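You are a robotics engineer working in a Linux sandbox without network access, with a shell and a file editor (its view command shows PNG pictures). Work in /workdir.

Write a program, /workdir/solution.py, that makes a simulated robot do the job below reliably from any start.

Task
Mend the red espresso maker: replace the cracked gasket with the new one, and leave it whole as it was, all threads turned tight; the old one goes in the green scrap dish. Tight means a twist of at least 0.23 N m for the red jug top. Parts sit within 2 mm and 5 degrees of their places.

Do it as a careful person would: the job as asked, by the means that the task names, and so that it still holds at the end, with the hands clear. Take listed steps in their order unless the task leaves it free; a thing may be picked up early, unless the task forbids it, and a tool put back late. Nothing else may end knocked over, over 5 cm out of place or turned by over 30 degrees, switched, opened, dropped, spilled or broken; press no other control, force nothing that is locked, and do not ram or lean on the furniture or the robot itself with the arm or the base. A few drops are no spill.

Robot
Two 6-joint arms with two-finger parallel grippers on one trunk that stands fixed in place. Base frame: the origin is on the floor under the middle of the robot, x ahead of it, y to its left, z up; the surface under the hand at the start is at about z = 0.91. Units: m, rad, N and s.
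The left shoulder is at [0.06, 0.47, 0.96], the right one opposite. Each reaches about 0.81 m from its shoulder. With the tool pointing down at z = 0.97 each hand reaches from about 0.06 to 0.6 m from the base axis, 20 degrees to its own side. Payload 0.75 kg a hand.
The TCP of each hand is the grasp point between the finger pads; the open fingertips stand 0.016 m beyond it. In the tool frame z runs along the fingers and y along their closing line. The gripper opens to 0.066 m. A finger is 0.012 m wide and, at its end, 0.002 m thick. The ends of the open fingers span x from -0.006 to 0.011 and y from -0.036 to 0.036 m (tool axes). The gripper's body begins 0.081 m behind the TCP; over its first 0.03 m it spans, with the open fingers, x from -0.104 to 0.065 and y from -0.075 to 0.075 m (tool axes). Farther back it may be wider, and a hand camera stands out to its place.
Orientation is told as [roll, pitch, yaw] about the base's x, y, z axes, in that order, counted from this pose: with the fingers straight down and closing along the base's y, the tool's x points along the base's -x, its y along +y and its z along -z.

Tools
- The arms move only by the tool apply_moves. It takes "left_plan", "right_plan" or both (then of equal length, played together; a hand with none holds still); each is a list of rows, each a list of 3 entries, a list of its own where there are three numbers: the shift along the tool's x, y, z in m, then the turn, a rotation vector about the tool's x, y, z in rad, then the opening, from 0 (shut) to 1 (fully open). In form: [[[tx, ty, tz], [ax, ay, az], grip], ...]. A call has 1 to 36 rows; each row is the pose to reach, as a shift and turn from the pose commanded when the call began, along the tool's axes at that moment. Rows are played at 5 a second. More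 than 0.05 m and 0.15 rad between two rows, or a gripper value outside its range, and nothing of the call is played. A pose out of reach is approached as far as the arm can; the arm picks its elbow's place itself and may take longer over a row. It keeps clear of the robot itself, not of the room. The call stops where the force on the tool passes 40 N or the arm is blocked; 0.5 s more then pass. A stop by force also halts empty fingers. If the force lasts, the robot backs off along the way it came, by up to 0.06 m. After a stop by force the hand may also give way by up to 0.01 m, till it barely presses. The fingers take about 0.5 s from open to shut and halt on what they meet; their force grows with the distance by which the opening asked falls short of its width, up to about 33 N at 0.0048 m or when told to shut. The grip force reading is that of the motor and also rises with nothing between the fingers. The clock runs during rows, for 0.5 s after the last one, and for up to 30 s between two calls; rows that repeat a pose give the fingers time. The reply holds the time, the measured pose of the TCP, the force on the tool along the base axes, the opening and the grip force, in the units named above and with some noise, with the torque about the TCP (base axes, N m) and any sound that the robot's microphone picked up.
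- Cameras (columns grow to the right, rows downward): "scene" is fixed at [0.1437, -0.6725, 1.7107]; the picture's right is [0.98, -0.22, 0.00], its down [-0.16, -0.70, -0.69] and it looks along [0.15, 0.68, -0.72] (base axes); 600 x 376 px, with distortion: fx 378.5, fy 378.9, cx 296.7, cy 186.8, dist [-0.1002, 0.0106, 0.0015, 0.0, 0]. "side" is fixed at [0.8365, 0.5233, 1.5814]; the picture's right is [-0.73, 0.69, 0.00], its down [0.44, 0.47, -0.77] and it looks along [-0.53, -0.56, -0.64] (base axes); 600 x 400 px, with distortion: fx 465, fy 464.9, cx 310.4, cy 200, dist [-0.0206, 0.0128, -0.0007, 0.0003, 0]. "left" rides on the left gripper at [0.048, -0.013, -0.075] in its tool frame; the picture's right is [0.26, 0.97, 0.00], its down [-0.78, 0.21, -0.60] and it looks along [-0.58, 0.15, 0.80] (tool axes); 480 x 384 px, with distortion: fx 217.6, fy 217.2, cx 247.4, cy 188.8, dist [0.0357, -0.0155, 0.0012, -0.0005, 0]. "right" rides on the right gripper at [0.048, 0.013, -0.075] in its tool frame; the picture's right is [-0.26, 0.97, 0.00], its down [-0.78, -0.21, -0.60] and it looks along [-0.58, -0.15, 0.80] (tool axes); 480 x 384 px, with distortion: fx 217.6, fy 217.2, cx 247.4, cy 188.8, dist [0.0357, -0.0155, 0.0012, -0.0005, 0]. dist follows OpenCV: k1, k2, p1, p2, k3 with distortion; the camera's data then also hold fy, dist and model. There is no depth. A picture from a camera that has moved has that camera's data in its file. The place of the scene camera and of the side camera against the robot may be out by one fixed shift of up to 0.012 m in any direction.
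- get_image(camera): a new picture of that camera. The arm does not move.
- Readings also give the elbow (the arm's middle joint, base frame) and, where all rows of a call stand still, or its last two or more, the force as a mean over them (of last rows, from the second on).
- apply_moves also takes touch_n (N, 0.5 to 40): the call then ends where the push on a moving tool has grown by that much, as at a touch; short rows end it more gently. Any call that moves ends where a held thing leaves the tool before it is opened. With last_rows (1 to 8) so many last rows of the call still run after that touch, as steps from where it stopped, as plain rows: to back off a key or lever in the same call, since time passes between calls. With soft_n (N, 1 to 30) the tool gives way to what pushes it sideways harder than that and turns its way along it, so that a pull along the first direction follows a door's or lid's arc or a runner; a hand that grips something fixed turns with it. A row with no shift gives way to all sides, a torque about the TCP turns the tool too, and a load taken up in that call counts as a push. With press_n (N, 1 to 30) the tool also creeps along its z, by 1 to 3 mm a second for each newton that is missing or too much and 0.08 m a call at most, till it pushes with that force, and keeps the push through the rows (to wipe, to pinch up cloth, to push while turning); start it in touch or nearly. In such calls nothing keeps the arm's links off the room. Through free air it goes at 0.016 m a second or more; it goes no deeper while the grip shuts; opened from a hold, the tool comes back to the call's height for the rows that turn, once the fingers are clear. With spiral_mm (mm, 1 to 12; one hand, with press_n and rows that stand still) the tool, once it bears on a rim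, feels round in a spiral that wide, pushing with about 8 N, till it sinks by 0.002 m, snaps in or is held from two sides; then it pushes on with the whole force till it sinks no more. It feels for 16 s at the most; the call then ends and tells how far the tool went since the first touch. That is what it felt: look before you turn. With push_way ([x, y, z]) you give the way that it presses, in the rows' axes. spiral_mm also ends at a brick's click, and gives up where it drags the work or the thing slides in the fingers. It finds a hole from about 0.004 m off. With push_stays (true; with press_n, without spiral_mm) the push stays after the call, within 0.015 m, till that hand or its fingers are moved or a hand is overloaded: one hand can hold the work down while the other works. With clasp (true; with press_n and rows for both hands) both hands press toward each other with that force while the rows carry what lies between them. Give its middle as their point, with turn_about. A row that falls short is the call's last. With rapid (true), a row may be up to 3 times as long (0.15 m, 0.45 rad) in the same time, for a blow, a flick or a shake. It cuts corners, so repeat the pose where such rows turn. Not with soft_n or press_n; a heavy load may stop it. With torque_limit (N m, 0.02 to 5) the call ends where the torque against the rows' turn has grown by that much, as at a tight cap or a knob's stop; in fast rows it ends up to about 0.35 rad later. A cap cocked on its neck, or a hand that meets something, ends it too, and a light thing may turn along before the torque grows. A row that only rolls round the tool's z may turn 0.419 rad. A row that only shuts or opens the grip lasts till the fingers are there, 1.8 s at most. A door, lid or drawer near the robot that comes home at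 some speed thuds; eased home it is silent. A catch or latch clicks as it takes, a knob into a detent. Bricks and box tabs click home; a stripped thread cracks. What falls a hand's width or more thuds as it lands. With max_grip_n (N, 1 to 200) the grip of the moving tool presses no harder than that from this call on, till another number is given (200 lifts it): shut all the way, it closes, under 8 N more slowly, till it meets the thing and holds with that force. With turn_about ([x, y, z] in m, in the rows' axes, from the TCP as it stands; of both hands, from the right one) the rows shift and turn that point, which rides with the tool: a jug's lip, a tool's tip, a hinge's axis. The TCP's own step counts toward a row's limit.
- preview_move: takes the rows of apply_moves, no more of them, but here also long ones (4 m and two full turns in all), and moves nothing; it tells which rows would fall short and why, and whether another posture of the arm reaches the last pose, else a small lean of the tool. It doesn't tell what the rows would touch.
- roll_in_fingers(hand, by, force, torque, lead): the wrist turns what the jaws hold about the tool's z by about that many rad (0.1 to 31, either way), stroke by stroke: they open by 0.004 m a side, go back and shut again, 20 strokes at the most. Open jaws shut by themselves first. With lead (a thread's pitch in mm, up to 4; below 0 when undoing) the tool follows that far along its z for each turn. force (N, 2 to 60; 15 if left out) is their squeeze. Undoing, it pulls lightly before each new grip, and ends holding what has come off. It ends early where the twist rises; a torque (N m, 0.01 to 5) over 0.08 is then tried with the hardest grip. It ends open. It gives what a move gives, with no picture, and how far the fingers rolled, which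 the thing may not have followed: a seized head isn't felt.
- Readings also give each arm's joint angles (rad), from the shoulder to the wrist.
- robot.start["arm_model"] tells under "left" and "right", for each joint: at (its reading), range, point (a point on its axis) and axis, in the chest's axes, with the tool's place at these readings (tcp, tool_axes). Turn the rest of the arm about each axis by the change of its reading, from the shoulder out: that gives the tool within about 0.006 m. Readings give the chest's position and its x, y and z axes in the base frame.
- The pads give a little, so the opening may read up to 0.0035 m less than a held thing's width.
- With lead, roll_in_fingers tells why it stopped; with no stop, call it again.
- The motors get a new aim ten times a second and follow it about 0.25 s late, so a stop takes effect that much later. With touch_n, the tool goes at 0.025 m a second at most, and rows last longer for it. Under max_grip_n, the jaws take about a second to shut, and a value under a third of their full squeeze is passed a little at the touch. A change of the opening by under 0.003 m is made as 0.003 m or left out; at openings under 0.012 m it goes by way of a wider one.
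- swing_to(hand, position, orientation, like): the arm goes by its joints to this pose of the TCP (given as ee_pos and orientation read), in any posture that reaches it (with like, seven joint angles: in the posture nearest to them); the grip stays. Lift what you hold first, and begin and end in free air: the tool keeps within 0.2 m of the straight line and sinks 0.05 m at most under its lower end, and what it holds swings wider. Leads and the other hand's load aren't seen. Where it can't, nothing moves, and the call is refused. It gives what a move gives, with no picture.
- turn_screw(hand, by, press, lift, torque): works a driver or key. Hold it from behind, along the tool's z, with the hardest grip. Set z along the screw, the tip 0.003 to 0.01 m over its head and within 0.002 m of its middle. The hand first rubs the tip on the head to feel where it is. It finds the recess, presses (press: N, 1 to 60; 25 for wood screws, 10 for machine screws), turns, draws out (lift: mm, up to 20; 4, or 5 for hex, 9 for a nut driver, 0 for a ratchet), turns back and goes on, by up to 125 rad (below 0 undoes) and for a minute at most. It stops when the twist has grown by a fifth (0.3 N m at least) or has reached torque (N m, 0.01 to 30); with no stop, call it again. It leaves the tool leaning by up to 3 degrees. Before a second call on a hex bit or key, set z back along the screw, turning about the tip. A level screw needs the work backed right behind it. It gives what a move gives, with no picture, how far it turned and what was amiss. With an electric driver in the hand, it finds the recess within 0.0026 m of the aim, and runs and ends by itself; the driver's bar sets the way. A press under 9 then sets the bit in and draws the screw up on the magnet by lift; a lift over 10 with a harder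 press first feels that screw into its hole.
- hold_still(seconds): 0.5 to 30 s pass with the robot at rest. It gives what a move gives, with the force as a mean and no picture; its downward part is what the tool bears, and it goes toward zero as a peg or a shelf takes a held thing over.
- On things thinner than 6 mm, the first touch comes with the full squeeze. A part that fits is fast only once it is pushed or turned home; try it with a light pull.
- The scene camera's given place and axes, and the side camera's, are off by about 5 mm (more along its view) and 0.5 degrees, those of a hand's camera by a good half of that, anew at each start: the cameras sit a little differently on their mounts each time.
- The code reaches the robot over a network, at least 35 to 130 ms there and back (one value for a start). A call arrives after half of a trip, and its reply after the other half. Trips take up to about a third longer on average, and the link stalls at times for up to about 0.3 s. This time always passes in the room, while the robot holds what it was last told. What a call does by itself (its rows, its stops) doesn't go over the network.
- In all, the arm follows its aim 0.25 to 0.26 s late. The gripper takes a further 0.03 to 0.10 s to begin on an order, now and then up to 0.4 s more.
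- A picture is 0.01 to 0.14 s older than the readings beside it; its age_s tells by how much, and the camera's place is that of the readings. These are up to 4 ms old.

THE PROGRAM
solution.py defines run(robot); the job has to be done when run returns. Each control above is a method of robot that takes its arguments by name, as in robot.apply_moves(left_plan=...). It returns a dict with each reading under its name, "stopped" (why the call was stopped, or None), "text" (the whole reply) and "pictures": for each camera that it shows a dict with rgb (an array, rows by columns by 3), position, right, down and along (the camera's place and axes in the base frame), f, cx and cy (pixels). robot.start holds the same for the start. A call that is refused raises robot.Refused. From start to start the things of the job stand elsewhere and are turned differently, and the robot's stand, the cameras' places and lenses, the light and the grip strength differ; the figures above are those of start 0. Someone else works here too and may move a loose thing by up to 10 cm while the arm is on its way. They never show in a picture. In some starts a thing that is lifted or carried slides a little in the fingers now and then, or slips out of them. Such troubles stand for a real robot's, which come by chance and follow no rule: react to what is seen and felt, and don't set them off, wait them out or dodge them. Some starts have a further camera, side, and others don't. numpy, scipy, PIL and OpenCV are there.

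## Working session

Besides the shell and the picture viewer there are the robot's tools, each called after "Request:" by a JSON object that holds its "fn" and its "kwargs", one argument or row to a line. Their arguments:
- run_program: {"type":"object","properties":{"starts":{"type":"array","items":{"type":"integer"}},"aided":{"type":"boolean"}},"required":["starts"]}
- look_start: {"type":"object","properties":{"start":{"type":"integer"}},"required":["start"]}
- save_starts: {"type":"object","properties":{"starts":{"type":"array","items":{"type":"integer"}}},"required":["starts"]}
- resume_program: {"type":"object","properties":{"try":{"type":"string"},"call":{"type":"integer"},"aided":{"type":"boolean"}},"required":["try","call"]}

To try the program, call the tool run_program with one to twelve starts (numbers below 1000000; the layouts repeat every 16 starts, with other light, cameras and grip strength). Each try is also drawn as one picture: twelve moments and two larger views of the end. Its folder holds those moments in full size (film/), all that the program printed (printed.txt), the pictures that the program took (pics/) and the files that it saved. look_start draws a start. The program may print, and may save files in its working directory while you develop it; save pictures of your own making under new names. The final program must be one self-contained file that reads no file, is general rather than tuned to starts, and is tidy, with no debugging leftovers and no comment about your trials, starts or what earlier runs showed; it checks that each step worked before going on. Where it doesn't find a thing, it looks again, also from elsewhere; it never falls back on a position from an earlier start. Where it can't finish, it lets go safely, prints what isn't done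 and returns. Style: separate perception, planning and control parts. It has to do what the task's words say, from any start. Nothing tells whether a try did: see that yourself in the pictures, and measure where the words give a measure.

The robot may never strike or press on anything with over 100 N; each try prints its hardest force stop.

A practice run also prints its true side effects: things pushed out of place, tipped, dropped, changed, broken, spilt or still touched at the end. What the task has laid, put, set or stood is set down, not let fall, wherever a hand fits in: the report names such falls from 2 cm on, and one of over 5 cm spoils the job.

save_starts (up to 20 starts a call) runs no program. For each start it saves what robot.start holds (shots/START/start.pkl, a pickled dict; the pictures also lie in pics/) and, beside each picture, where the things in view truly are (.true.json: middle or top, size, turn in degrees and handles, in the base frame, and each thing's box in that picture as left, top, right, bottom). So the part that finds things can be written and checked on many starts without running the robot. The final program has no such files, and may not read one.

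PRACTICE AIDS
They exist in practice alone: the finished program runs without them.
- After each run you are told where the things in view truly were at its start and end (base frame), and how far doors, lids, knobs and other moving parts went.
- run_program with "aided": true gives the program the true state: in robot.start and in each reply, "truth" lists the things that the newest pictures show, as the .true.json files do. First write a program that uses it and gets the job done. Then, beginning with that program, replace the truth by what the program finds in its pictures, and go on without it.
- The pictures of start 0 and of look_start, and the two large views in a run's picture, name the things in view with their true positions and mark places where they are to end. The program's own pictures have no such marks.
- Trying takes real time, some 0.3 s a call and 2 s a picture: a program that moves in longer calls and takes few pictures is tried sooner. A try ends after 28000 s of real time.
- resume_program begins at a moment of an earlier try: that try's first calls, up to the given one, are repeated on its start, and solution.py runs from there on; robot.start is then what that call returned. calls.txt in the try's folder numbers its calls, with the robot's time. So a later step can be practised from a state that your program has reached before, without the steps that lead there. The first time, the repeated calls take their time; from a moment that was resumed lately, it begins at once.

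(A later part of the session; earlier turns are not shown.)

```bash
cd /workdir; for f in e9 e10 e11 e14 e18 e19 e20 e21; do echo "#### $f"; cat dev/$f.py; done
```

```text
#### e9

STIFF = np.array([125, 280, 250, 95, 90, 11.0])
def explore(robot, seen):
    link, cm, L, R, jug = survey(robot, seen)
    def look(arm):
        before = arm.pose; v = arm.look(); seen.append(v); print('  located', v.located, v.matches, 'surprise', fmt(before.step_to(arm.pose))); robot.tr('boiler', 'jug', 'crack', 'funnel', 'basket'); return v
    az = bearing(jug.p - R.chain.shoulder) - 0.35
    Rh = tool_axes(0, -math.radians(90 - 22), az)
    def hold_pose(jug, back, up=0.0):
        return Pose(jug.p + UP * (0.036 + up) - heading(az) * back - Rh @ [0.0045, 0, 0.0165], Rh)
    q0 = R.q_for(hold_pose(jug, 0.10, 0.1), np.array([1.2, 0.1, 1.8, -1.2, 0.5, 1.2]))
    q1 = R.q_for(hold_pose(jug, 0.10, 0.1), np.array([1.2, 0.1, 1.8, 1.2, 0.5, -1.2]))
    print(q0, q1)
    R.swing(min((q0[0], q1[0]), key=lambda q: abs(q[3])))
    R.move(hold_pose(jug, 0.06, 0.0)); rep(R, 'low', R.goal); v = look(R)
    R.move(hold_pose(jug, 0.035, 0.0), 0.01); rep(R, 'near', R.goal); print(R.settle(R.goal)); rep(R, 'near', R.goal); v = look(R)
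    for back in (0.015, 0.003):
        R.move(hold_pose(jug, back, 0.0), 0.005); rep(R, 'in', R.goal); print(R.settle(R.goal)); rep(R, 'in', R.goal); v = look(R)
    R.relax(); R.relax(0.0, 4); rep(R, 'shut', R.goal); v = look(R)
    def offset(q, F, at=None):
        pose, axes, points = L.chain.links(q)
        p = pose.p if at is None else pose.outward(at)
        return np.cross(axes, p - points)[:, 2] * -F / STIFF
    def spanner(angle, roll=0.0, up=0.0):
        return jug @ Pose([0, 0, 0], turn(UP * angle)) @ Pose([0.0265, 0.0142, 0.1315 + up], tool_axes(0, 0, math.radians(39.2 + 180) - roll))
    L.move(spanner(0, 0.15, 0.06)); rep(L, 'above', L.goal); v = look(L)
    jug, size, share = fit_edges([v], jug, [.01, .01, 0, 0, 0, 0], jug_edges, (15, 8, 4, 3)); jug = handle_yaw([v], jug); print('jug', fpose(jug), size, share)
    L.move(spanner(0, 0.15, 0.022), 0.01); L.settle(L.goal); v = look(L)
    L.move(spanner(0, 0.15), 0.005); L.settle(L.goal); rep(L, 'in', L.goal); v = look(L)
    L.move(spanner(0), twist=0.04); rep(L, 'contact', L.goal); v = look(L)
    a = 0
    for k in range(14):
        step = 0.03 if k < 8 else 0.1
        path = [L.q_for(spanner(a + step * s))[0] for s in (0.33, 0.66, 1)]
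        a += step
        cs = L._led(path)
        L.play(cs + cs[-1:] * 2); rep(L, 'crank', spanner(a))
        v = look(L)
    L.move(spanner(a, 0.15), twist=0.05); L.move(spanner(a, 0.15, 0.06), 0.01); look(R)
    R.relax(1.0, 3); R.move(hold_pose(jug, 0.10, 0.02), 0.015); look(R)
    az = bearing(jug.p - L.chain.shoulder)
    sgn = np.sign(L.chain.links(L.read_q())[1][5][2])
    def roll(by, step, **k):
        n = int(abs(by) / step + 0.5); c = L.command.copy()
        why = L.play([c + [0, 0, 0, 0, 0, sgn * by * (i + 1) / n] for i in range(n)], **k)
        rep(L, 'roll %s %s' % (by, k))
        return why
    L.move(Pose(jug.p + UP * 0.195, tool_axes(0, 0, az - 1)))
    for stroke in range(3):
        Rt = tool_axes(0, 0, az - 2.7)
        if stroke: roll(-5.4, 0.4)
        L.move(Pose(jug.p + UP * 0.19, Rt)); v = look(L)
        jug, size, share = fit_edges([v], jug, [.01, .01, 0.0, 0, 0, 0], jug_edges, (15, 8, 4, 3)); print('jug', fpose(jug), size, share)
        t = {t['name']: t for t in robot.truth}; jug.p[2] = t['red jug top']['foot_top_z'][0] - 0.049
        goal = Pose(jug.p + UP * KNOB_HEIGHT - Rt @ [0.001, 0, 0.007], Rt)
        L.move(goal, 0.01, grip=0.5); print(L.settle(goal)); rep(L, 'settled', goal)
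        L.relax(); L.relax(0.0, 3); rep(L, 'shut', goal)
        for k in range(9):
            roll(0.6, 0.12); v = look(L)
        p = L.pose
        L.move(p.shifted(UP * 0.012), 0.003); rep(L, 'pull', L.goal); look(L); look(R)
        t = {t['name']: t for t in robot.truth}
        if t['two-cup boiler']['foot_top_z'][0] < 0.913:
            L.move(p.shifted(UP * 0.05), 0.005); look(L); look(R); seen.append(link.view('side')); robot.tr()
            return
        L.move(p, 0.003); L.relax(0.5, 3); L.move(p.shifted(UP * 0.03))
#### e10
RESUME = ('011', 134)

STIFF = np.array([125, 280, 250, 95, 90, 11.0])
def explore(robot, seen):
    link, cm, L, R, jug = survey(robot, seen)
    def look(arm):
        before = arm.pose; v = arm.look(); seen.append(v); print('  located', v.located, v.matches, 'surprise', fmt(before.step_to(arm.pose))); robot.tr('boiler', 'jug', 'crack', 'funnel', 'basket'); return v
    az = bearing(jug.p - R.chain.shoulder) - 0.35
    Rh = tool_axes(0, -math.radians(90 - 22), az)
    def hold_pose(jug, back, up=0.0):
        return Pose(jug.p + UP * (0.036 + up) - heading(az) * back - Rh @ [0.0045, 0, 0.0165], Rh)
    q0 = R.q_for(hold_pose(jug, 0.10, 0.1), np.array([1.2, 0.1, 1.8, -1.2, 0.5, 1.2]))
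    q1 = R.q_for(hold_pose(jug, 0.10, 0.1), np.array([1.2, 0.1, 1.8, 1.2, 0.5, -1.2]))
    print(q0, q1)
    R.swing(min((q0[0], q1[0]), key=lambda q: abs(q[3])))
    R.move(hold_pose(jug, 0.06, 0.0)); rep(R, 'low', R.goal); v = look(R)
    R.move(hold_pose(jug, 0.035, 0.0), 0.01); rep(R, 'near', R.goal); print(R.settle(R.goal)); rep(R, 'near', R.goal); v = look(R)
    for back in (0.015, 0.003):
        R.move(hold_pose(jug, back, 0.0), 0.005); rep(R, 'in', R.goal); print(R.settle(R.goal)); rep(R, 'in', R.goal); v = look(R)
    R.relax(); R.relax(0.0, 4); rep(R, 'shut', R.goal); v = look(R)
    def offset(q, F, at=None):
        pose, axes, points = L.chain.links(q)
        p = pose.p if at is None else pose.outward(at)
        return np.cross(axes, p - points)[:, 2] * -F / STIFF
    def spanner(angle, roll=0.0, up=0.0):
        return jug @ Pose([0, 0, 0], turn(UP * angle)) @ Pose([0.0265, 0.0142, 0.1315 + up], tool_axes(0, 0, math.radians(39.2 + 180) - roll))
    L.move(spanner(0, 0.15, 0.06)); rep(L, 'above', L.goal); v = look(L)
    jug, size, share = fit_edges([v], jug, [.01, .01, 0, 0, 0, 0], jug_edges, (15, 8, 4, 3)); jug = handle_yaw([v], jug); print('jug', fpose(jug), size, share)
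    L.move(spanner(0, 0.15, 0.022), 0.01); L.settle(L.goal); v = look(L)
    L.move(spanner(0, 0.15), 0.005); L.settle(L.goal); rep(L, 'in', L.goal); v = look(L)
    L.move(spanner(0), twist=0.04); rep(L, 'contact', L.goal); v = look(L)
    a = 0
    for k in range(14):
        step = 0.03 if k < 8 else 0.1
        path = [L.q_for(spanner(a + step * s))[0] for s in (0.33, 0.66, 1)]
        a += step
        cs = L._led(path)
        L.play(cs + cs[-1:] * 2); rep(L, 'crank', spanner(a))
        v = look(L)
    L.move(spanner(a, 0.15), twist=0.05); L.move(spanner(a, 0.15, 0.06), 0.01); look(R)
    R.relax(1.0, 3); R.move(hold_pose(jug, 0.10, 0.02), 0.015); look(R)
    az = bearing(jug.p - L.chain.shoulder)
    sgn = np.sign(L.chain.links(L.read_q())[1][5][2])
    def roll(by, step, **k):
        n = int(abs(by) / step + 0.5); c = L.command.copy()
        why = L.play([c + [0, 0, 0, 0, 0, sgn * by * (i + 1) / n] for i in range(n)], **k)
        rep(L, 'roll %s %s' % (by, k))
        return why
    L.move(Pose(jug.p + UP * 0.195, tool_axes(0, 0, az - 1)))
    for stroke in range(5):
        Rt = tool_axes(0, 0, az - 2.7)
        if stroke: roll(-5.4, 0.4)
        L.move(Pose(jug.p + UP * 0.19, Rt)); v = look(L)
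        jug, size, share = fit_edges([v], jug, [.01, .01, 0.0, 0, 0, 0], jug_edges, (15, 8, 4, 3)); print('jug', fpose(jug), size, share)
        t = {t['name']: t for t in robot.truth}; jug.p[2] = t['red jug top']['foot_top_z'][0] - 0.049
        goal = Pose(jug.p + UP * KNOB_HEIGHT - Rt @ [0.001, 0, 0.007], Rt)
        L.move(goal, 0.01, grip=0.5); print(L.settle(goal)); rep(L, 'settled', goal)
        L.relax(); L.relax(0.0, 3); rep(L, 'shut', goal)
        q = L.read_q(); base = q - L.sag_and_band(q)[0]
        L.play([base + offset(q, 12)] * 2); rep(L, 'press', goal)
        for k in range(3):
            c = L.command.copy()
            L.play([c + [0, 0, 0, 0, 0, sgn * 1.8 * (i + 1) / 10] - offset(q, 2.0) * (i + 1) / 10 for i in range(10)]); rep(L, 'roll'); v = look(L)
        p = L.pose
        L.move(p.shifted(UP * 0.012), 0.003); rep(L, 'pull', L.goal); look(L); look(R)
        t = {t['name']: t for t in robot.truth}
        if t['two-cup boiler']['foot_top_z'][0] < 0.913:
            L.move(p.shifted(UP * 0.03), 0.005); look(L); look(R); seen.append(link.view('side')); robot.tr()
            return rest(robot, seen, link, cm, L, R, jug, look, offset, hold_pose)
        L.move(p, 0.003); L.relax(0.5, 3); L.move(p.shifted(UP * 0.03))
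#### e11

def rest(robot, seen, link, cm, L, R, jug, look, offset, hold_pose):
    here = L.pose
    pot = upright(0.378, 0.1175)
    R.move(R.pose.shifted([-0.02, -0.06, 0.03]))
    spot = np.array([0.33, 0.33]); turned = bearing(np.r_[spot, 0] - L.chain.shoulder) - bearing(here.p - L.chain.shoulder)
    Rt = turn(UP * turned) @ here.R
    L.move(Pose(np.r_[spot, here.p[2]], Rt)); look(L)
    z = here.p[2] - (0.994 - 0.91)
    L.move(Pose(np.r_[spot, z + 0.008], Rt), 0.015); rep(L, 'low', L.goal); look(L)
    L.move(Pose(np.r_[spot, z - 0.003], Rt), 0.003); rep(L, 'down', L.goal); look(L)
    L.relax(); L.relax(0.6, 3); L.move(Pose(np.r_[spot, z + 0.05], Rt)); look(L)
    az = bearing(pot.p - L.chain.shoulder)
    L.swing(L.q_for(Pose(pot.p + UP * 0.17, tool_axes(0, 0, az)), L.read_q() * [1, 1, 1, 1, 1, 0])[0])
    for h, yaw in ((0.13, 0), (0.10, 0), (0.088, 0), (0.088, 1.5), (0.088, -1.5)):
        L.move(Pose(pot.p + UP * h, tool_axes(0, 0, az + yaw)), grip=1.0); rep(L, 'view', L.goal); look(L)
    L.move(Pose(pot.p + UP * 0.17, tool_axes(0, 0, az))); L.move(Pose([0.33, 0.33, 1.12], tool_axes(0, 0, -0.5)))
    for back, up in ((0.06, 0.02), (0.035, 0.02), (0.03, 0.04)):
        R.move(hold_pose(pot, back, up)); look(R)
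#### e14
RESUME = ('012', 8)
TIP = np.array([0.0045, 0, 0.0166])
def explore(robot, seen):
    link, cm, L, R, look = rejoin(robot, seen)
    pot = upright(0.3806, 0.127); az = bearing(pot.p - L.chain.shoulder)
    Rt = tool_axes(0, 0, az)
    def at(c, h, Rt=Rt): return Pose(np.r_[c[:2], COUNTER + h] - Rt @ TIP, Rt)
    def settle(goal, slack):
        n = len(robot.log); ok = L.settle(goal, slack); print('settle', ok, len(robot.log) - n, fmt(L.miss(goal)))
    FINE = np.array([0.002, 0.0007, 0.0005, 0.007, 0.02, 0.05])
    L.move(at(pot.p, 0.085)); v = look(L); plate = find_plate(v, upright(0.3806, 0.127, 0.064), 0.02); print('plate', fpose(plate))
    L.move(at(plate.p, 0.072), 0.006); v = look(L); plate = find_plate(v, upright(*plate.p[:2], 0.064), 0.02); print('plate', fpose(plate))
    settle(at(plate.p, 0.072), FINE * 2)
    goal = at(plate.p, 0.0627 + plate.p[2] - 0.9743)
    settle(goal, FINE); v = look(L); print('miss', fmt(L.miss(goal)))
    L.relax(0.0, 6, max_grip_n=10); rep(L, 'shut'); v = look(L); print('miss', fmt(L.miss(goal)))
    p = find_plate(v, upright(*plate.p[:2], 0.064), 0.02); print('plate', fpose(p), 'in hand', fpose(L.pose.inverse() @ p))
    here = L.pose
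    L.move(here.shifted(UP * 0.02), 0.004); rep(L, 'lifted'); v = look(L)
    p = find_plate(v, upright(*plate.p[:2], 0.084), 0.02); print('plate', fpose(p), 'in hand', fpose(L.pose.inverse() @ p))
    held = L.pose.inverse() @ p
    seen.append(link.view('side')); robot.tr('boiler', 'crack', 'funnel', 'plate'); look(R)
    spot = np.array([0.345, 0.22]); R2 = tool_axes(0, 0, bearing(np.r_[spot, 0] - L.chain.shoulder))
    L.move(at(spot, 0.083, R2)); L.move(at(spot, 0.012, R2)); v = look(L)
    p = find_plate(v, L.pose @ held, 0.01); print('plate', fpose(p), 'in hand', fpose(L.pose.inverse() @ p))
    settle(at(spot, 0.0022, R2), FINE * [3, 3, 1, 1, 1, 2]); look(L)
    L.relax(1.0, 4); v = look(L); p = find_plate(v, upright(*spot, 0.003), 0.01); print('plate', fpose(p))
    L.move(at(spot, 0.03, R2), 0.006); v = look(L, 'plate');  p = find_plate(v, upright(*spot, 0.003), 0.01); print('plate', fpose(p))
    L.move(at(spot, 0.10, R2)); L.move(at(plate.p, 0.10)); look(L, 'boiler', 'crack', 'funnel', 'plate')
    print('CALLS', len(robot.log))
    L.move(at(plate.p, 0.07)); look(L)
    L.move(at(plate.p + heading(az) * 0.02, 0.07)); look(L)
    look(R); seen.append(link.view('side')); robot.tr('boiler', 'crack', 'funnel', 'plate')
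#### e18
RESUME = ('012', 8)
TIP = np.array([0.0045, 0, 0.0166])
def explore(robot, seen):
    link, cm, L, R, look = rejoin(robot, seen)
    pot = upright(0.3806, 0.127); az = bearing(pot.p - L.chain.shoulder)
    Rt = tool_axes(0, 0.115, az); print('corners', (Rt @ np.array([[0.00937, 0, 0.01717], [-0.00052, 0, 0.01604]]).T)[2])
    def at(c, h, Rt=Rt, tip=TIP): return Pose(np.r_[c[:2], COUNTER + h] - Rt @ tip, Rt)
    def wall(ring, depth): return Pose(ring.p - UP * depth + Rt[:, 1] * -0.0255 - Rt @ TIP, Rt)
    def settle(goal, slack):
        n = len(robot.log); ok = L.settle(goal, slack, 12); print('settle', ok, len(robot.log) - n, fmt(L.miss(goal)))
    def ring(shade, guess, *names):
        v = look(L, *names); p = find_ring(v, shade, guess, 0.02, (0.005, 0.005, 0.004, 0.1, 0.1, 0))
        print('ring', p and fpose(p), 'in hand', p and fpose(L.pose.inverse() @ p)); return p
    FINE = np.array([0.002, 0.0007, 0.0003, 0.01, 0.02, 0.05])
    L.move(at(pot.p, 0.075)); old = ring(brownness, upright(0.3806, 0.127, 0.0625))
    for d, f in ((0.0013, 5), (0.0013, 15), (0.0008, 5), (0.0018, 5)):
        print('== height', d, f)
        L.move(wall(old, -0.006), grip=0.016 / FULL_OPENING)
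        old = ring(brownness, upright(0.3806, 0.127, 0.0625)) or old
        settle(wall(old, -0.003), FINE * 2); old = ring(brownness, upright(0.3806, 0.127, 0.0625)) or old
        goal = wall(old, d); settle(goal, FINE)
        here = L.pose
        L.relax(0, 8, max_grip_n=f); rep(L, 'shut'); p = ring(brownness, old)
        for up in (0.003, 0.012):
            why = L.move(here.shifted(UP * up), 0.003); rep(L, 'lifted %s' % (why and why[:50])); p = ring(brownness, old.shifted(UP * up), 'crack', 'funnel')
            if why: break
        else: settle(here.shifted(UP * 0.004), FINE * 2); settle(here.shifted(UP * 0.0005), FINE * [0.5, 1, 1.5, 1, 1, 1])
        L.relax(0.016 / FULL_OPENING, 4); L.move(L.pose.shifted(UP * 0.006), 0.003)
#### e19
RESUME = ('012', 8)
TIP = np.array([0.0045, 0, 0.0166])
def explore(robot, seen):
    link, cm, L, R, look = rejoin(robot, seen)
    pot = upright(0.3806, 0.127); az = bearing(pot.p - L.chain.shoulder)
    def settle(goal, slack):
        n = len(robot.log); ok = L.settle(goal, slack, 12); print('settle', ok, len(robot.log) - n, fmt(L.miss(goal)))
    def offset(q, F):
        pose, axes, points = L.chain.links(q)
        return np.cross(axes, pose.p - points)[:, 2] * -F / STIFF
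    FINE = np.array([0.0005, 0.0005, 0.001, 0.004, 0.004, 0.05])
    L.move(Pose(pot.p + UP * 0.11, tool_axes(0, 0, az))); v = look(L); plate = find_plate(v, upright(0.3806, 0.127, 0.064), 0.02); print('plate', fpose(plate))
    L.move(Pose(pot.p + UP * 0.16, tool_axes(0, 0, az)))
    jug = upright(0.333, 0.329, -0.049); az2 = bearing(jug.p - L.chain.shoulder); rel = 2.5
    Rt = tool_axes(0, 0, az2 + rel)
    L.move(Pose(jug.p + UP * 0.2, tool_axes(0, 0, az2))); v = look(L)
    jug, size, share = fit_edges([v], jug, [.01, .01, 0.0, 0, 0, 0], jug_edges, (25, 15, 8, 4, 3)); jug = handle_yaw([v], jug); print('jug', fpose(jug), share)
    L.move(Pose(jug.p + UP * 0.185, Rt)); v = look(L)
    jug, size, share = fit_edges([v], jug, [.01, .01, 0.0, 0, 0, 0], jug_edges, (8, 4, 3)); print('jug', fpose(jug), share)
    goal = Pose(jug.p + UP * KNOB_HEIGHT - Rt @ [0.001, 0, 0.007], Rt)
    L.move(goal, 0.01, grip=0.5); settle(goal, FINE * 2)
    L.relax(0.0, 4, max_grip_n=200); rep(L, 'shut', goal); v = look(L, 'jug')
    j, size, share = fit_edges([v], jug, [.01, .01, 0.0, 0, 0, 0], jug_edges, (8, 4, 3)); print('jug', fpose(j), share)
    held = L.pose.inverse() @ j; print('held', fpose(held))
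    L.move(L.pose.shifted(UP * 0.078), 0.015); rep(L, 'lifted'); v = look(L, 'jug')
    j, size, share = fit_edges([v], L.pose @ held, [.003, .003, 0.003, 0, 0, 0], jug_edges, (8, 4, 3)); print('held', fpose(L.pose.inverse() @ j), share)
    yaw = j.yaw + az - az2
    def over(h): return upright(*plate.p[:2], h, yaw) @ held.inverse()
    L.move(over(0.028)); rep(L, 'over', L.goal); v = look(L); settle(over(0.022), FINE); 
    def watch():
        v = look(L); w = look(R, 'jug', 'boiler', 'plate', 'crack'); g = L.pose @ held; print('expected', fpose(g))
        j, size, share = fit_edges([v, w], g, [.003, .003, 0.003, 0.03, 0.03, 0], jug_edges, (8, 4, 3)); print('seen    ', fpose(j), share)
    watch()
    for h in (0.018, 0.014, 0.010, 0.006, 0.002):
        L.move(over(h), 0.002); rep(L, 'down %s' % h, L.goal); watch()
    print('CALLS', len(robot.log))
    sgn = np.sign(L.chain.links(L.read_q())[1][5][2])
    q = L.read_q(); base = q - L.sag_and_band(q)[0]
    L.play([base + offset(q, 10)] * 2); rep(L, 'press'); watch()
    for k in range(6):
        c = L.command.copy()
        L.play([c + [0, 0, 0, 0, 0, -sgn * 0.85 * (i + 1) / 6] + offset(q, 1.0) * (i + 1) / 6 for i in range(6)]); rep(L, 'roll'); watch()
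#### e20
RESUME = ('012', 8)
TIP = np.array([0.0045, 0, 0.0166])
def explore(robot, seen):
    link, cm, L, R, look = rejoin(robot, seen)
    pot = upright(0.379, 0.128); az = bearing(pot.p - L.chain.shoulder)
    def settle(goal, slack, arm=L):
        n = len(robot.log); ok = arm.settle(goal, slack, 12); print('settle', ok, len(robot.log) - n, fmt(arm.miss(goal)))
    def offset(q, F):
        pose, axes, points = L.chain.links(q)
        return np.cross(axes, pose.p - points)[:, 2] * -F / STIFF
    FINE = np.array([0.001, 0.001, 0.001, 0.008, 0.008, 0.05])
    sgn = np.sign(L.chain.links(L.read_q())[1][5][2])
    L.relax(0.5, 3); L.move(L.pose.shifted(UP * 0.03))
    Rt = tool_axes(0, 0, az + 2.7)
    L.play([L.command + [0, 0, 0, 0, 0, 5.2 * (i + 1) / 18] for i in range(18)])
    L.move(Pose(pot.p + UP * 0.19, Rt)); v = look(L)
    jug, size, share = fit_edges([v], pot.shifted(UP * 0.003), [.01, .01, 0.0, 0, 0, 0], jug_edges, (15, 8, 4, 3)); print('jug', fpose(handle_yaw([v], jug)), share)
    goal = Pose(jug.p + UP * KNOB_HEIGHT - Rt @ [0.001, 0, 0.007], Rt)
    L.move(goal, 0.01, grip=0.5); settle(goal, FINE); L.relax(0.0, 4)
    q = L.read_q(); base = q - L.sag_and_band(q)[0]
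    L.play([base + offset(q, 14)] * 2); rep(L, 'press')
    for k in range(18):
        c = L.command.copy(); by = 0.9 if k < 3 else 0.18
        L.play([c + [0, 0, 0, 0, 0, -sgn * by * (i + 1) / 6] + offset(q, by) * (i + 1) / 6 for i in range(6)]); rep(L, 'roll'); look(L, 'jug', 'boiler')
        t = {t['name']: t for t in robot.truth}
        if t['two-cup boiler']['yaw'] < -134: break
    L.relax(0.5, 3); L.move(L.pose.shifted(UP * 0.04)); v = look(L, 'jug', 'boiler')
    jug, size, share = fit_edges([v], pot, [.01, .01, 0.0, 0, 0, 0], jug_edges, (15, 8, 4, 3)); jug = handle_yaw([v], jug); print('jug', fpose(jug), share)
    print('CALLS', len(robot.log))
#### e21
RESUME = ('012', 8)
TIP = np.array([0.0045, 0, 0.0166])
def explore(robot, seen):
    link, cm, L, R, look = rejoin(robot, seen)
    def settle(goal, slack, arm=L):
        n = len(robot.log); ok = arm.settle(goal, slack, 12); print('settle', ok, len(robot.log) - n, fmt(arm.miss(goal)))
    FINE = np.array([0.0015, 0.001, 0.0015, 0.015, 0.015, 0.03])
    v = look(L); w = look(R)
    jug, size, share = fit_edges([v, w], upright(0.377, 0.131), [.01, .01, 0.0, 0, 0, 0], jug_edges, (15, 8, 4, 3)); jug = handle_yaw([v, w], jug); print('jug', fpose(jug), share)
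    az = bearing(jug.p - R.chain.shoulder) - 0.35
    Rh = tool_axes(0, -math.radians(90 - 22), az)
    def hold_pose(jug, back, up=0.0):
        return Pose(jug.p + UP * (0.036 + up) - heading(az) * back - Rh @ [0.0045, 0, 0.0165], Rh)
    R.move(hold_pose(jug, 0.10, 0.02), grip=1.0); R.move(hold_pose(jug, 0.06, 0.0)); look(R)
    R.move(hold_pose(jug, 0.035, 0.0), 0.01); settle(R.goal, FINE, R); look(R)
    for back in (0.015, 0.003):
        R.move(hold_pose(jug, back, 0.0), 0.005); settle(R.goal, FINE, R); look(R)
    R.relax(0.0, 4); rep(R, 'shut', R.goal); look(R, 'jug', 'boiler')
    def spanner(angle, roll=0.0, up=0.0):
        return jug @ Pose([0, 0, 0], turn(UP * -angle)) @ Pose([0.0265, -0.0142, 0.1315 + up], tool_axes(0, 0, -math.radians(39.2 + 180) + roll))
    L.move(L.pose.shifted(UP * 0.01), grip=1.0)
    L.move(spanner(0, 0.15, 0.06)); rep(L, 'above', L.goal); v = look(L)
    jug, size, share = fit_edges([v], jug, [.01, .01, 0, 0, 0, 0], jug_edges, (15, 8, 4, 3)); jug = handle_yaw([v], jug); print('jug', fpose(jug), size, share)
    L.move(spanner(0, 0.15, 0.022), 0.01); settle(L.goal, FINE); look(L)
    L.move(spanner(0, 0.15), 0.005); settle(L.goal, FINE); rep(L, 'in', L.goal); look(L)
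    L.move(spanner(0), twist=0.04); rep(L, 'contact', L.goal); look(L, 'jug', 'boiler')
    a = 0
    for k in range(30):
        step = 0.1
        path = [L.q_for(spanner(a + step * s))[0] for s in (0.33, 0.66, 1)]
        a += step
        cs = L._led(path)
        L.play(cs + cs[-1:] * 2); rep(L, 'crank', spanner(a))
        v = look(L, 'jug', 'boiler')
        if (L.read_q() - L.command)[5] > 0.06: break
```

```bash
cd /workdir; cat shots/0/pics/000_scene.true.json | head -c 5000; echo; cat dev/lay.py dev/lib.py dev/r2.py dev/v1.py dev/views.py dev/mont.py dev/show.sh; nproc; free -g
```

```text
{"time_s": 0.0, "things": [{"name": "two-cup boiler", "centre": [0.379, 0.115, 0.939], "size": [0.077, 0.077, 0.058], "yaw": -136.0, "tilt": 0, "foot_top_z": [0.91, 0.968], "box": [304, 163, 329, 182]}, {"name": "new gasket", "centre": [0.442, -0.023, 0.932], "size": [0.057, 0.057, 0.004], "yaw": -96.0, "tilt": 0, "foot_top_z": [0.93, 0.933], "box": [341, 191, 361, 208]}, {"name": "red jug top", "centre": [0.387, 0.123, 1.013], "size": [0.117, 0.074, 0.107], "yaw": -136.0, "tilt": 0, "foot_top_z": [0.959, 1.066], "box": [305, 131, 331, 170]}, {"name": "scrap", "top": [0.485, 0.299, 0.914], "size": [0.104, 0.094], "yaw": 148.0}, {"name": "green scrap dish", "centre": [0.485, 0.299, 0.919], "size": [0.11, 0.1, 0.018], "yaw": 148.0, "tilt": 0, "foot_top_z": [0.91, 0.928], "box": [314, 118, 351, 144]}, {"name": "spares box", "centre": [0.442, -0.023, 0.92], "size": [0.038, 0.085, 0.02], "yaw": -96.0, "tilt": 0, "foot_top_z": [0.91, 0.93], "box": [334, 193, 368, 210]}, {"name": "kitchen scale tare button", "centre": [0.664, 0.185, 0.929], "handles": [[0.664, 0.185, 0.931]], "moves": "slides", "axis": [0.0, 0.0, -1.0], "now": -0.0, "shut_open": [0.0, 0.002]}]}
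exec(open('/workdir/dev/lib.py').read())
import json
im = np.full((4*330, 4*420, 3), 255, np.uint8)
for s in range(16):
    T = {}
    for f in glob.glob('/workdir/shots/%d/pics/*.true.json' % s):
        d = json.load(open(f)); d = d if isinstance(d, list) else d.get('things', d)
        for t in d: T[t['name']] = t
    b, g, di = T.get('two-cup boiler'), T.get('new gasket'), T.get('green scrap dish')
    dl = lambda t: math.hypot(t['centre'][0] - .06, t['centre'][1] - .47); dr = lambda t: math.hypot(t['centre'][0] - .06, t['centre'][1] + .47)
    print(s, 'pot', b['centre'][:2], 'h', (b['yaw'] + 360) % 360 - 180, 'L %.2f R %.2f' % (dl(b), dr(b)), '| ring', g and (g['centre'][:2], g['yaw'], 'L %.2f R %.2f' % (dl(g), dr(g))), '| dish', di and (di['centre'][:2], di['yaw'], 'L %.2f' % dl(di)), [k for k in T if k not in ('two-cup boiler','new gasket','green scrap dish','red jug top','spares box','scrap top','kitchen scale tare button')])
    P = lambda x, y: (int((s % 4) * 420 + 330 - y * 520), int((s // 4) * 330 + 400 - x * 520))
    cv2.rectangle(im, P(0.26, 0.6), P(0.75, -0.17), (200, 200, 200))
    cv2.putText(im, str(s), P(0.7, 0.58), 0, 0.7, (0, 0, 0))
    cv2.ellipse(im, P(.06, .47), (int(.48 * 520),) * 2, 0, -100, -25, (255, 200, 200))
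    cv2.circle(im, P(*b['centre'][:2]), 20, (0, 0, 255), 2); h = heading(math.radians(b['yaw'] + 180)) * .069
    cv2.line(im, P(*b['centre'][:2]), P(b['centre'][0] + h[0], b['centre'][1] + h[1]), (0, 0, 0), 3)
    for n, c in (('spares box', (255, 0, 0)), ('green scrap dish', (0, 160, 0))):
        t = T.get(n)
        if t:
            pts = upright(*t['centre'][:2], 0, math.radians(t['yaw'])).outward(np.array([[1, 1, 0], [1, -1, 0], [-1, -1, 0], [-1, 1, 0]]) * t['size'] / 2)
            cv2.polylines(im, [np.array([P(*p[:2]) for p in pts])], True, c, 2)
    cv2.circle(im, P(.664, .185), 3, (0, 0, 0))
cv2.imwrite('/workdir/pics/m.png', im)
s, log = pickle.load(open('/workdir/runs/012_start0/log.pkl', 'rb'))
ch = Chain(s, 'left'); d = []
for n, k, r in log:
    if 'left_ee_pos' in r: d.append(ch.pose(np.array(r['left_joint angles'])[JOINTS]).p - r['left_ee_pos'])
print(np.mean(d, 0) * 1000, np.std(d, 0) * 1000)
print(sorted(set(r['left_joint angles'][1] for n, k, r in log if 'left_ee_pos' in r)))
print(sorted(set(r['left_ee_pos'][2] for n, k, r in log if 'left_ee_pos' in r)))
print(ch.limits, ch.points, ch.tool.p)
import glob
for f in sorted(glob.glob('/workdir/src/*.py')) + ['/workdir/dev/hook.py']:
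    exec(compile(open(f).read(), f, 'exec'))
exec(open('/workdir/dev/views.py').read())
def load2(run):
    vs = load(run)
    d = sorted(glob.glob('/workdir/runs/%s*' % run))[-1]
    start, log = pickle.load(open(d + '/log.pkl', 'rb'))
    class Rb: pass
    Rb.start = start
    for h in HANDS:
        arm = Arm(Link(Rb), h, None); mine = [v for v in vs if v.camera == h]
        m = fit_mount(arm.nominal_mount, mine[:2])
        for v in mine: v.mount = m
    return vs
if __name__ == '__main__':
    vs = load2('018'); ims = []
    for i, v in enumerate(vs):
        for shade, g in ((brownness, upright(0.38, 0.127, 0.0625)), (whiteness, upright(0.44, -0.02, 0.0235))):
            t = time.time(); find_ring.share = 0; p = find_ring(v, shade, g, 0.04)
            print(i, v.camera, shade.__name__, round(spot_ring.score, 2), round(find_ring.share, 2), p and fpose(p), round(time.time() - t, 2))
            if p is not None: ims.append(draw(v, [(p.outward(circle(r, 0)), (0, 255, 0)) for r in (RING_OUTER, RING_INNER)], 4 if shade is whiteness else 2, (p.p, 150)))
    sheet(ims, 6)
import sys
from PIL import Image
import numpy as np, cv2
# v1.py cols scale  file:cx:cy:half ...
cols, scale = int(sys.argv[1]), float(sys.argv[2]); ims = []
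for a in sys.argv[3:]:
    f, cx, cy, h = a.split(':'); cx, cy, h = int(cx), int(cy), int(h)
    im = Image.open(f).convert('RGB').crop((cx - h, cy - h, cx + h, cy + h)).resize((int(2 * h * scale),) * 2, Image.BICUBIC)
    ims.append((255 * (np.array(im) / 255.) ** 0.8).astype(np.uint8))
h = max(i.shape[0] for i in ims); M = np.zeros((h * ((len(ims) + cols - 1) // cols), h * cols, 3), np.uint8)
for k, i in enumerate(ims): M[k // cols * h:k // cols * h + i.shape[0], k % cols * h:k % cols * h + i.shape[1]] = i
cv2.imwrite('/workdir/pics/m.png', M[..., ::-1])
exec(open('/workdir/dev/lib.py').read())
def load(run):
    d = sorted(glob.glob('/workdir/runs/%s*' % run))[-1]
    start, log = pickle.load(open(d + '/log.pkl', 'rb'))
    extra = pickle.load(open(d + '/extra.pkl', 'rb'))
    pics = [('scene', start['pictures']['scene'], start, start.get('truth'))]
    last = start
    for n, k, r in log:
        if n == 'get_image': pics.append((k['camera'], r['pictures'][k['camera']], last, r.get('truth')))
        elif 'left_ee_pos' in r: last = r
    views = []
    for (cam, pic, rd, tr), e in zip(pics, extra):
        v = View(cam, pic); v.pose = Pose(e[1], e[2]); v.located = e[3]; v.truth = tr; v.readings = rd
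        if cam in HANDS: v.opening = rd[cam + '_opening']
        views.append(v)
    return views
def draw(v, sets, scale=3, crop=None, gamma=0.7):
    im = (255 * (v.rgb / 255.) ** gamma).astype(np.uint8)
    im = cv2.resize(im, None, fx=scale, fy=scale, interpolation=cv2.INTER_CUBIC)
    for pts, col in sets:
        for u in v.project(np.asarray(pts).reshape(-1, 3)):
            if abs(u).max() < 5000: cv2.circle(im, tuple(((u + 0.5) * scale - 0.5).round().astype(int).tolist()), 1, col, -1)
    if crop is not None:
        c = ((v.project(crop[0]) + 0.5) * scale).astype(int); h = crop[1]
        im = cv2.copyMakeBorder(im, 2 * h, 2 * h, 2 * h, 2 * h, cv2.BORDER_CONSTANT)[c[1] + h:c[1] + 3 * h, c[0] + h:c[0] + 3 * h]
    return im
def sheet(ims, cols, out='/workdir/pics/m.png'):
    h = max(i.shape[0] for i in ims); w = max(i.shape[1] for i in ims)
    M = np.zeros((h * ((len(ims) + cols - 1) // cols), w * cols, 3), np.uint8)
    for k, i in enumerate(ims): M[k // cols * h:k // cols * h + i.shape[0], k % cols * w:k % cols * w + i.shape[1]] = i
    cv2.imwrite(out, M[..., ::-1])
import sys
from PIL import Image, ImageDraw
def mont(files, out, cols=3, scale=1.0):
    ims=[Image.open(f).convert('RGB') for f in files]
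    w=int(max(i.size[0] for i in ims)*scale); h=int(max(i.size[1] for i in ims)*scale)
    rows=(len(ims)+cols-1)//cols
    M=Image.new('RGB',(w*cols,h*rows))
    for k,(f,i) in enumerate(zip(files,ims)):
        i=i.resize((int(i.size[0]*scale),int(i.size[1]*scale)),Image.BICUBIC)
        ImageDraw.Draw(i).text((4,4),f.split('/')[-1],fill=(255,255,0))
        M.paste(i,((k%cols)*w,(k//cols)*h))
    M.save(out)
if __name__=='__main__':
    mont(sys.argv[3:], '/workdir/pics/m.png', int(sys.argv[1]), float(sys.argv[2]))
#!/bin/bash
# show.sh RUN [from-pattern]
d=$(ls -d /workdir/runs/$1* | tail -1)
sed -n "/${2:-.}/,\$p" $d/printed.txt | grep -v '^  located True' | cut -c1-${3:-230} | sed 's/ \[0.9[0-9]*, [0-9.]*\] \[0.*//'
2
               total        used        free      shared  buff/cache   available
Mem:               3           0           3           0           0           3
Swap:              0           0           0
```

View /workdir/start0/pics/000_scene.png

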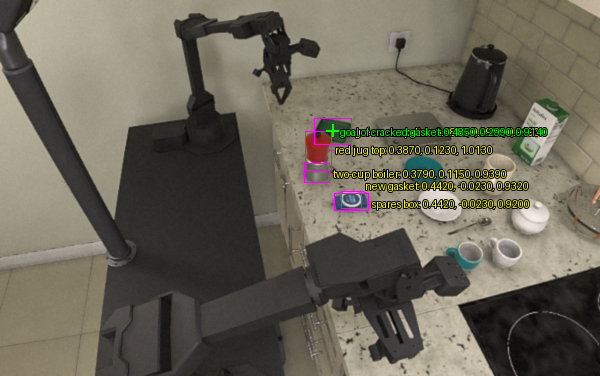

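```bash
cd /workdir; python3 dev/lay.py 2>&1 | cut -c1-260 | head -30; cp pics/m.png pics/layouts.png; python3 dev/mont.py 4 0.8 $(for i in $(seq 0 15); do echo shots/$i/pics/000_scene.png; done)
```

```text
0 pot [0.379, 0.115] h 44.0 L 0.48 R 0.67 | ring ([0.442, -0.023], -96.0, 'L 0.62 R 0.59') | dish ([0.485, 0.299], 148.0, 'L 0.46') ['scrap']
1 pot [0.381, 0.118] h 145.0 L 0.48 R 0.67 | ring ([0.332, -0.042], -103.0, 'L 0.58 R 0.51') | dish ([0.441, 0.405], -58.0, 'L 0.39') ['scrap', 'espresso cup', 'pantry cupboard drawer']
2 pot [0.358, 0.191] h 64.0 L 0.41 R 0.73 | ring ([0.386, -0.037], -52.0, 'L 0.60 R 0.54') | dish ([0.364, 0.348], -105.0, 'L 0.33') ['scrap', 'espresso cup', 'pantry cupboard drawer']
3 pot [0.451, 0.159] h 75.0 L 0.50 R 0.74 | ring ([0.334, 0.035], -101.0, 'L 0.51 R 0.57') | dish ([0.463, 0.33], 15.0, 'L 0.43') ['scrap', 'pantry cupboard drawer', 'espresso cup', 'kitchen scale']
4 pot [0.355, 0.215] h 126.0 L 0.39 R 0.75 | ring ([0.316, -0.045], -87.0, 'L 0.58 R 0.50') | dish ([0.393, 0.355], -74.0, 'L 0.35') ['scrap', 'espresso cup', 'pantry cupboard drawer']
5 pot [0.356, 0.046] h 86.0 L 0.52 R 0.59 | ring ([0.435, -0.077], -87.0, 'L 0.66 R 0.54') | dish ([0.461, 0.187], -12.0, 'L 0.49') ['scrap', 'saucer', 'top cutlery unit drawer']
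6 pot [0.346, 0.201] h 34.0 L 0.39 R 0.73 | ring ([0.325, 0.072], -80.0, 'L 0.48 R 0.60') | dish ([0.339, 0.379], 178.0, 'L 0.29') ['scrap']
7 pot [0.421, 0.177] h 80.0 L 0.46 R 0.74 | ring ([0.447, -0.022], -92.0, 'L 0.63 R 0.59') | dish ([0.556, 0.311], -101.0, 'L 0.52') ['scrap', 'espresso cup']
8 pot [0.347, 0.155] h 55.0 L 0.43 R 0.69 | ring ([0.32, -0.076], -75.0, 'L 0.60 R 0.47') | dish ([0.455, 0.361], -61.0, 'L 0.41') ['scrap', 'espresso cup', 'pantry cupboard drawer']
9 pot [0.398, 0.24] h 35.0 L 0.41 R 0.79 | ring ([0.511, -0.094], -99.0, 'L 0.72 R 0.59') | dish ([0.521, 0.389], -106.0, 'L 0.47') ['scrap', 'espresso cup', 'pantry cupboard drawer']
10 pot [0.357, 0.094] h 127.0 L 0.48 R 0.64 | ring ([0.445, -0.043], -115.0, 'L 0.64 R 0.57') | dish ([0.46, 0.256], -19.0, 'L 0.45') ['scrap', 'espresso cup', 'pantry cupboard drawer']
11 pot [0.363, 0.39] h 41.0 L 0.31 R 0.91 | ring ([0.381, 0.019], -79.0, 'L 0.55 R 0.58') | dish ([0.367, 0.252], 97.0, 'L 0.38') ['scrap', 'pantry cupboard drawer', 'espresso cup']
12 pot [0.404, -0.144] h 33.0 L 0.70 R 0.47 | ring ([0.372, -0.017], -110.0, 'L 0.58 R 0.55') | dish ([0.462, 0.298], -154.0, 'L 0.44') ['scrap']
13 pot [0.325, 0.117] h 62.0 L 0.44 R 0.64 | ring ([0.476, -0.109], -122.0, 'L 0.71 R 0.55') | dish ([0.462, 0.241], 180.0, 'L 0.46') ['scrap', 'espresso cup', 'pantry cupboard drawer']
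14 pot [0.406, 0.102] h 81.0 L 0.51 R 0.67 | ring ([0.387, -0.057], -70.0, 'L 0.62 R 0.53') | dish ([0.509, 0.399], -81.0, 'L 0.45') ['scrap', 'espresso cup', 'pantry cupboard drawer']
15 pot [0.383, 0.142] h 48.0 L 0.46 R 0.69 | ring ([0.464, -0.054], -108.0, 'L 0.66 R 0.58') | dish ([0.451, 0.284], -103.0, 'L 0.43') ['scrap', 'espresso cup', 'pantry cupboard drawer']
[-0.0346 -0.1254 -0.0462] [0.2578 0.2512 0.3339]
[-0.208, -0.18, -0.178, -0.176, -0.169, -0.168, -0.166, 0.155, 0.161, 0.162, 0.164, 0.166, 0.168, 0.295, 0.3, 0.304, 0.307, 0.309, 0.321, 0.333, 0.335, 0.337, 0.339, 0.346, 0.351, 0.353, 0.358, 0.36, 0.363, 0.367, 0.408, 0.415, 0.417, 0.419, 0.421, 0.422, 0.42
[0.9997, 1.0009, 1.0032, 1.0137, 1.0234, 1.0235, 1.0237, 1.0247, 1.0434, 1.0435, 1.0436, 1.0439, 1.0443, 1.0448, 1.0449, 1.0451, 1.0454, 1.0457, 1.0458, 1.0459, 1.0461, 1.0462, 1.0463, 1.0464, 1.0477, 1.0667, 1.0705, 1.0706, 1.0712, 1.0745, 1.0747, 1.0748, 1.0
[[-3.0543  3.0543]
 [-1.8151  1.2217]
 [ 0.0349  3.1067]
 [-3.0543  3.0543]
 [-1.8326  2.1991]
 [-3.0543  3.0543]] [[0.06   0.4699 0.912 ]
 [0.06   0.4699 0.96  ]
 [0.1002 0.4236 1.2596]
 [0.2252 0.2796 1.3198]
 [0.2877 0.2076 1.3499]
 [0.2869 0.2084 1.2452]] [0.2863 0.2092 1.1502]
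```

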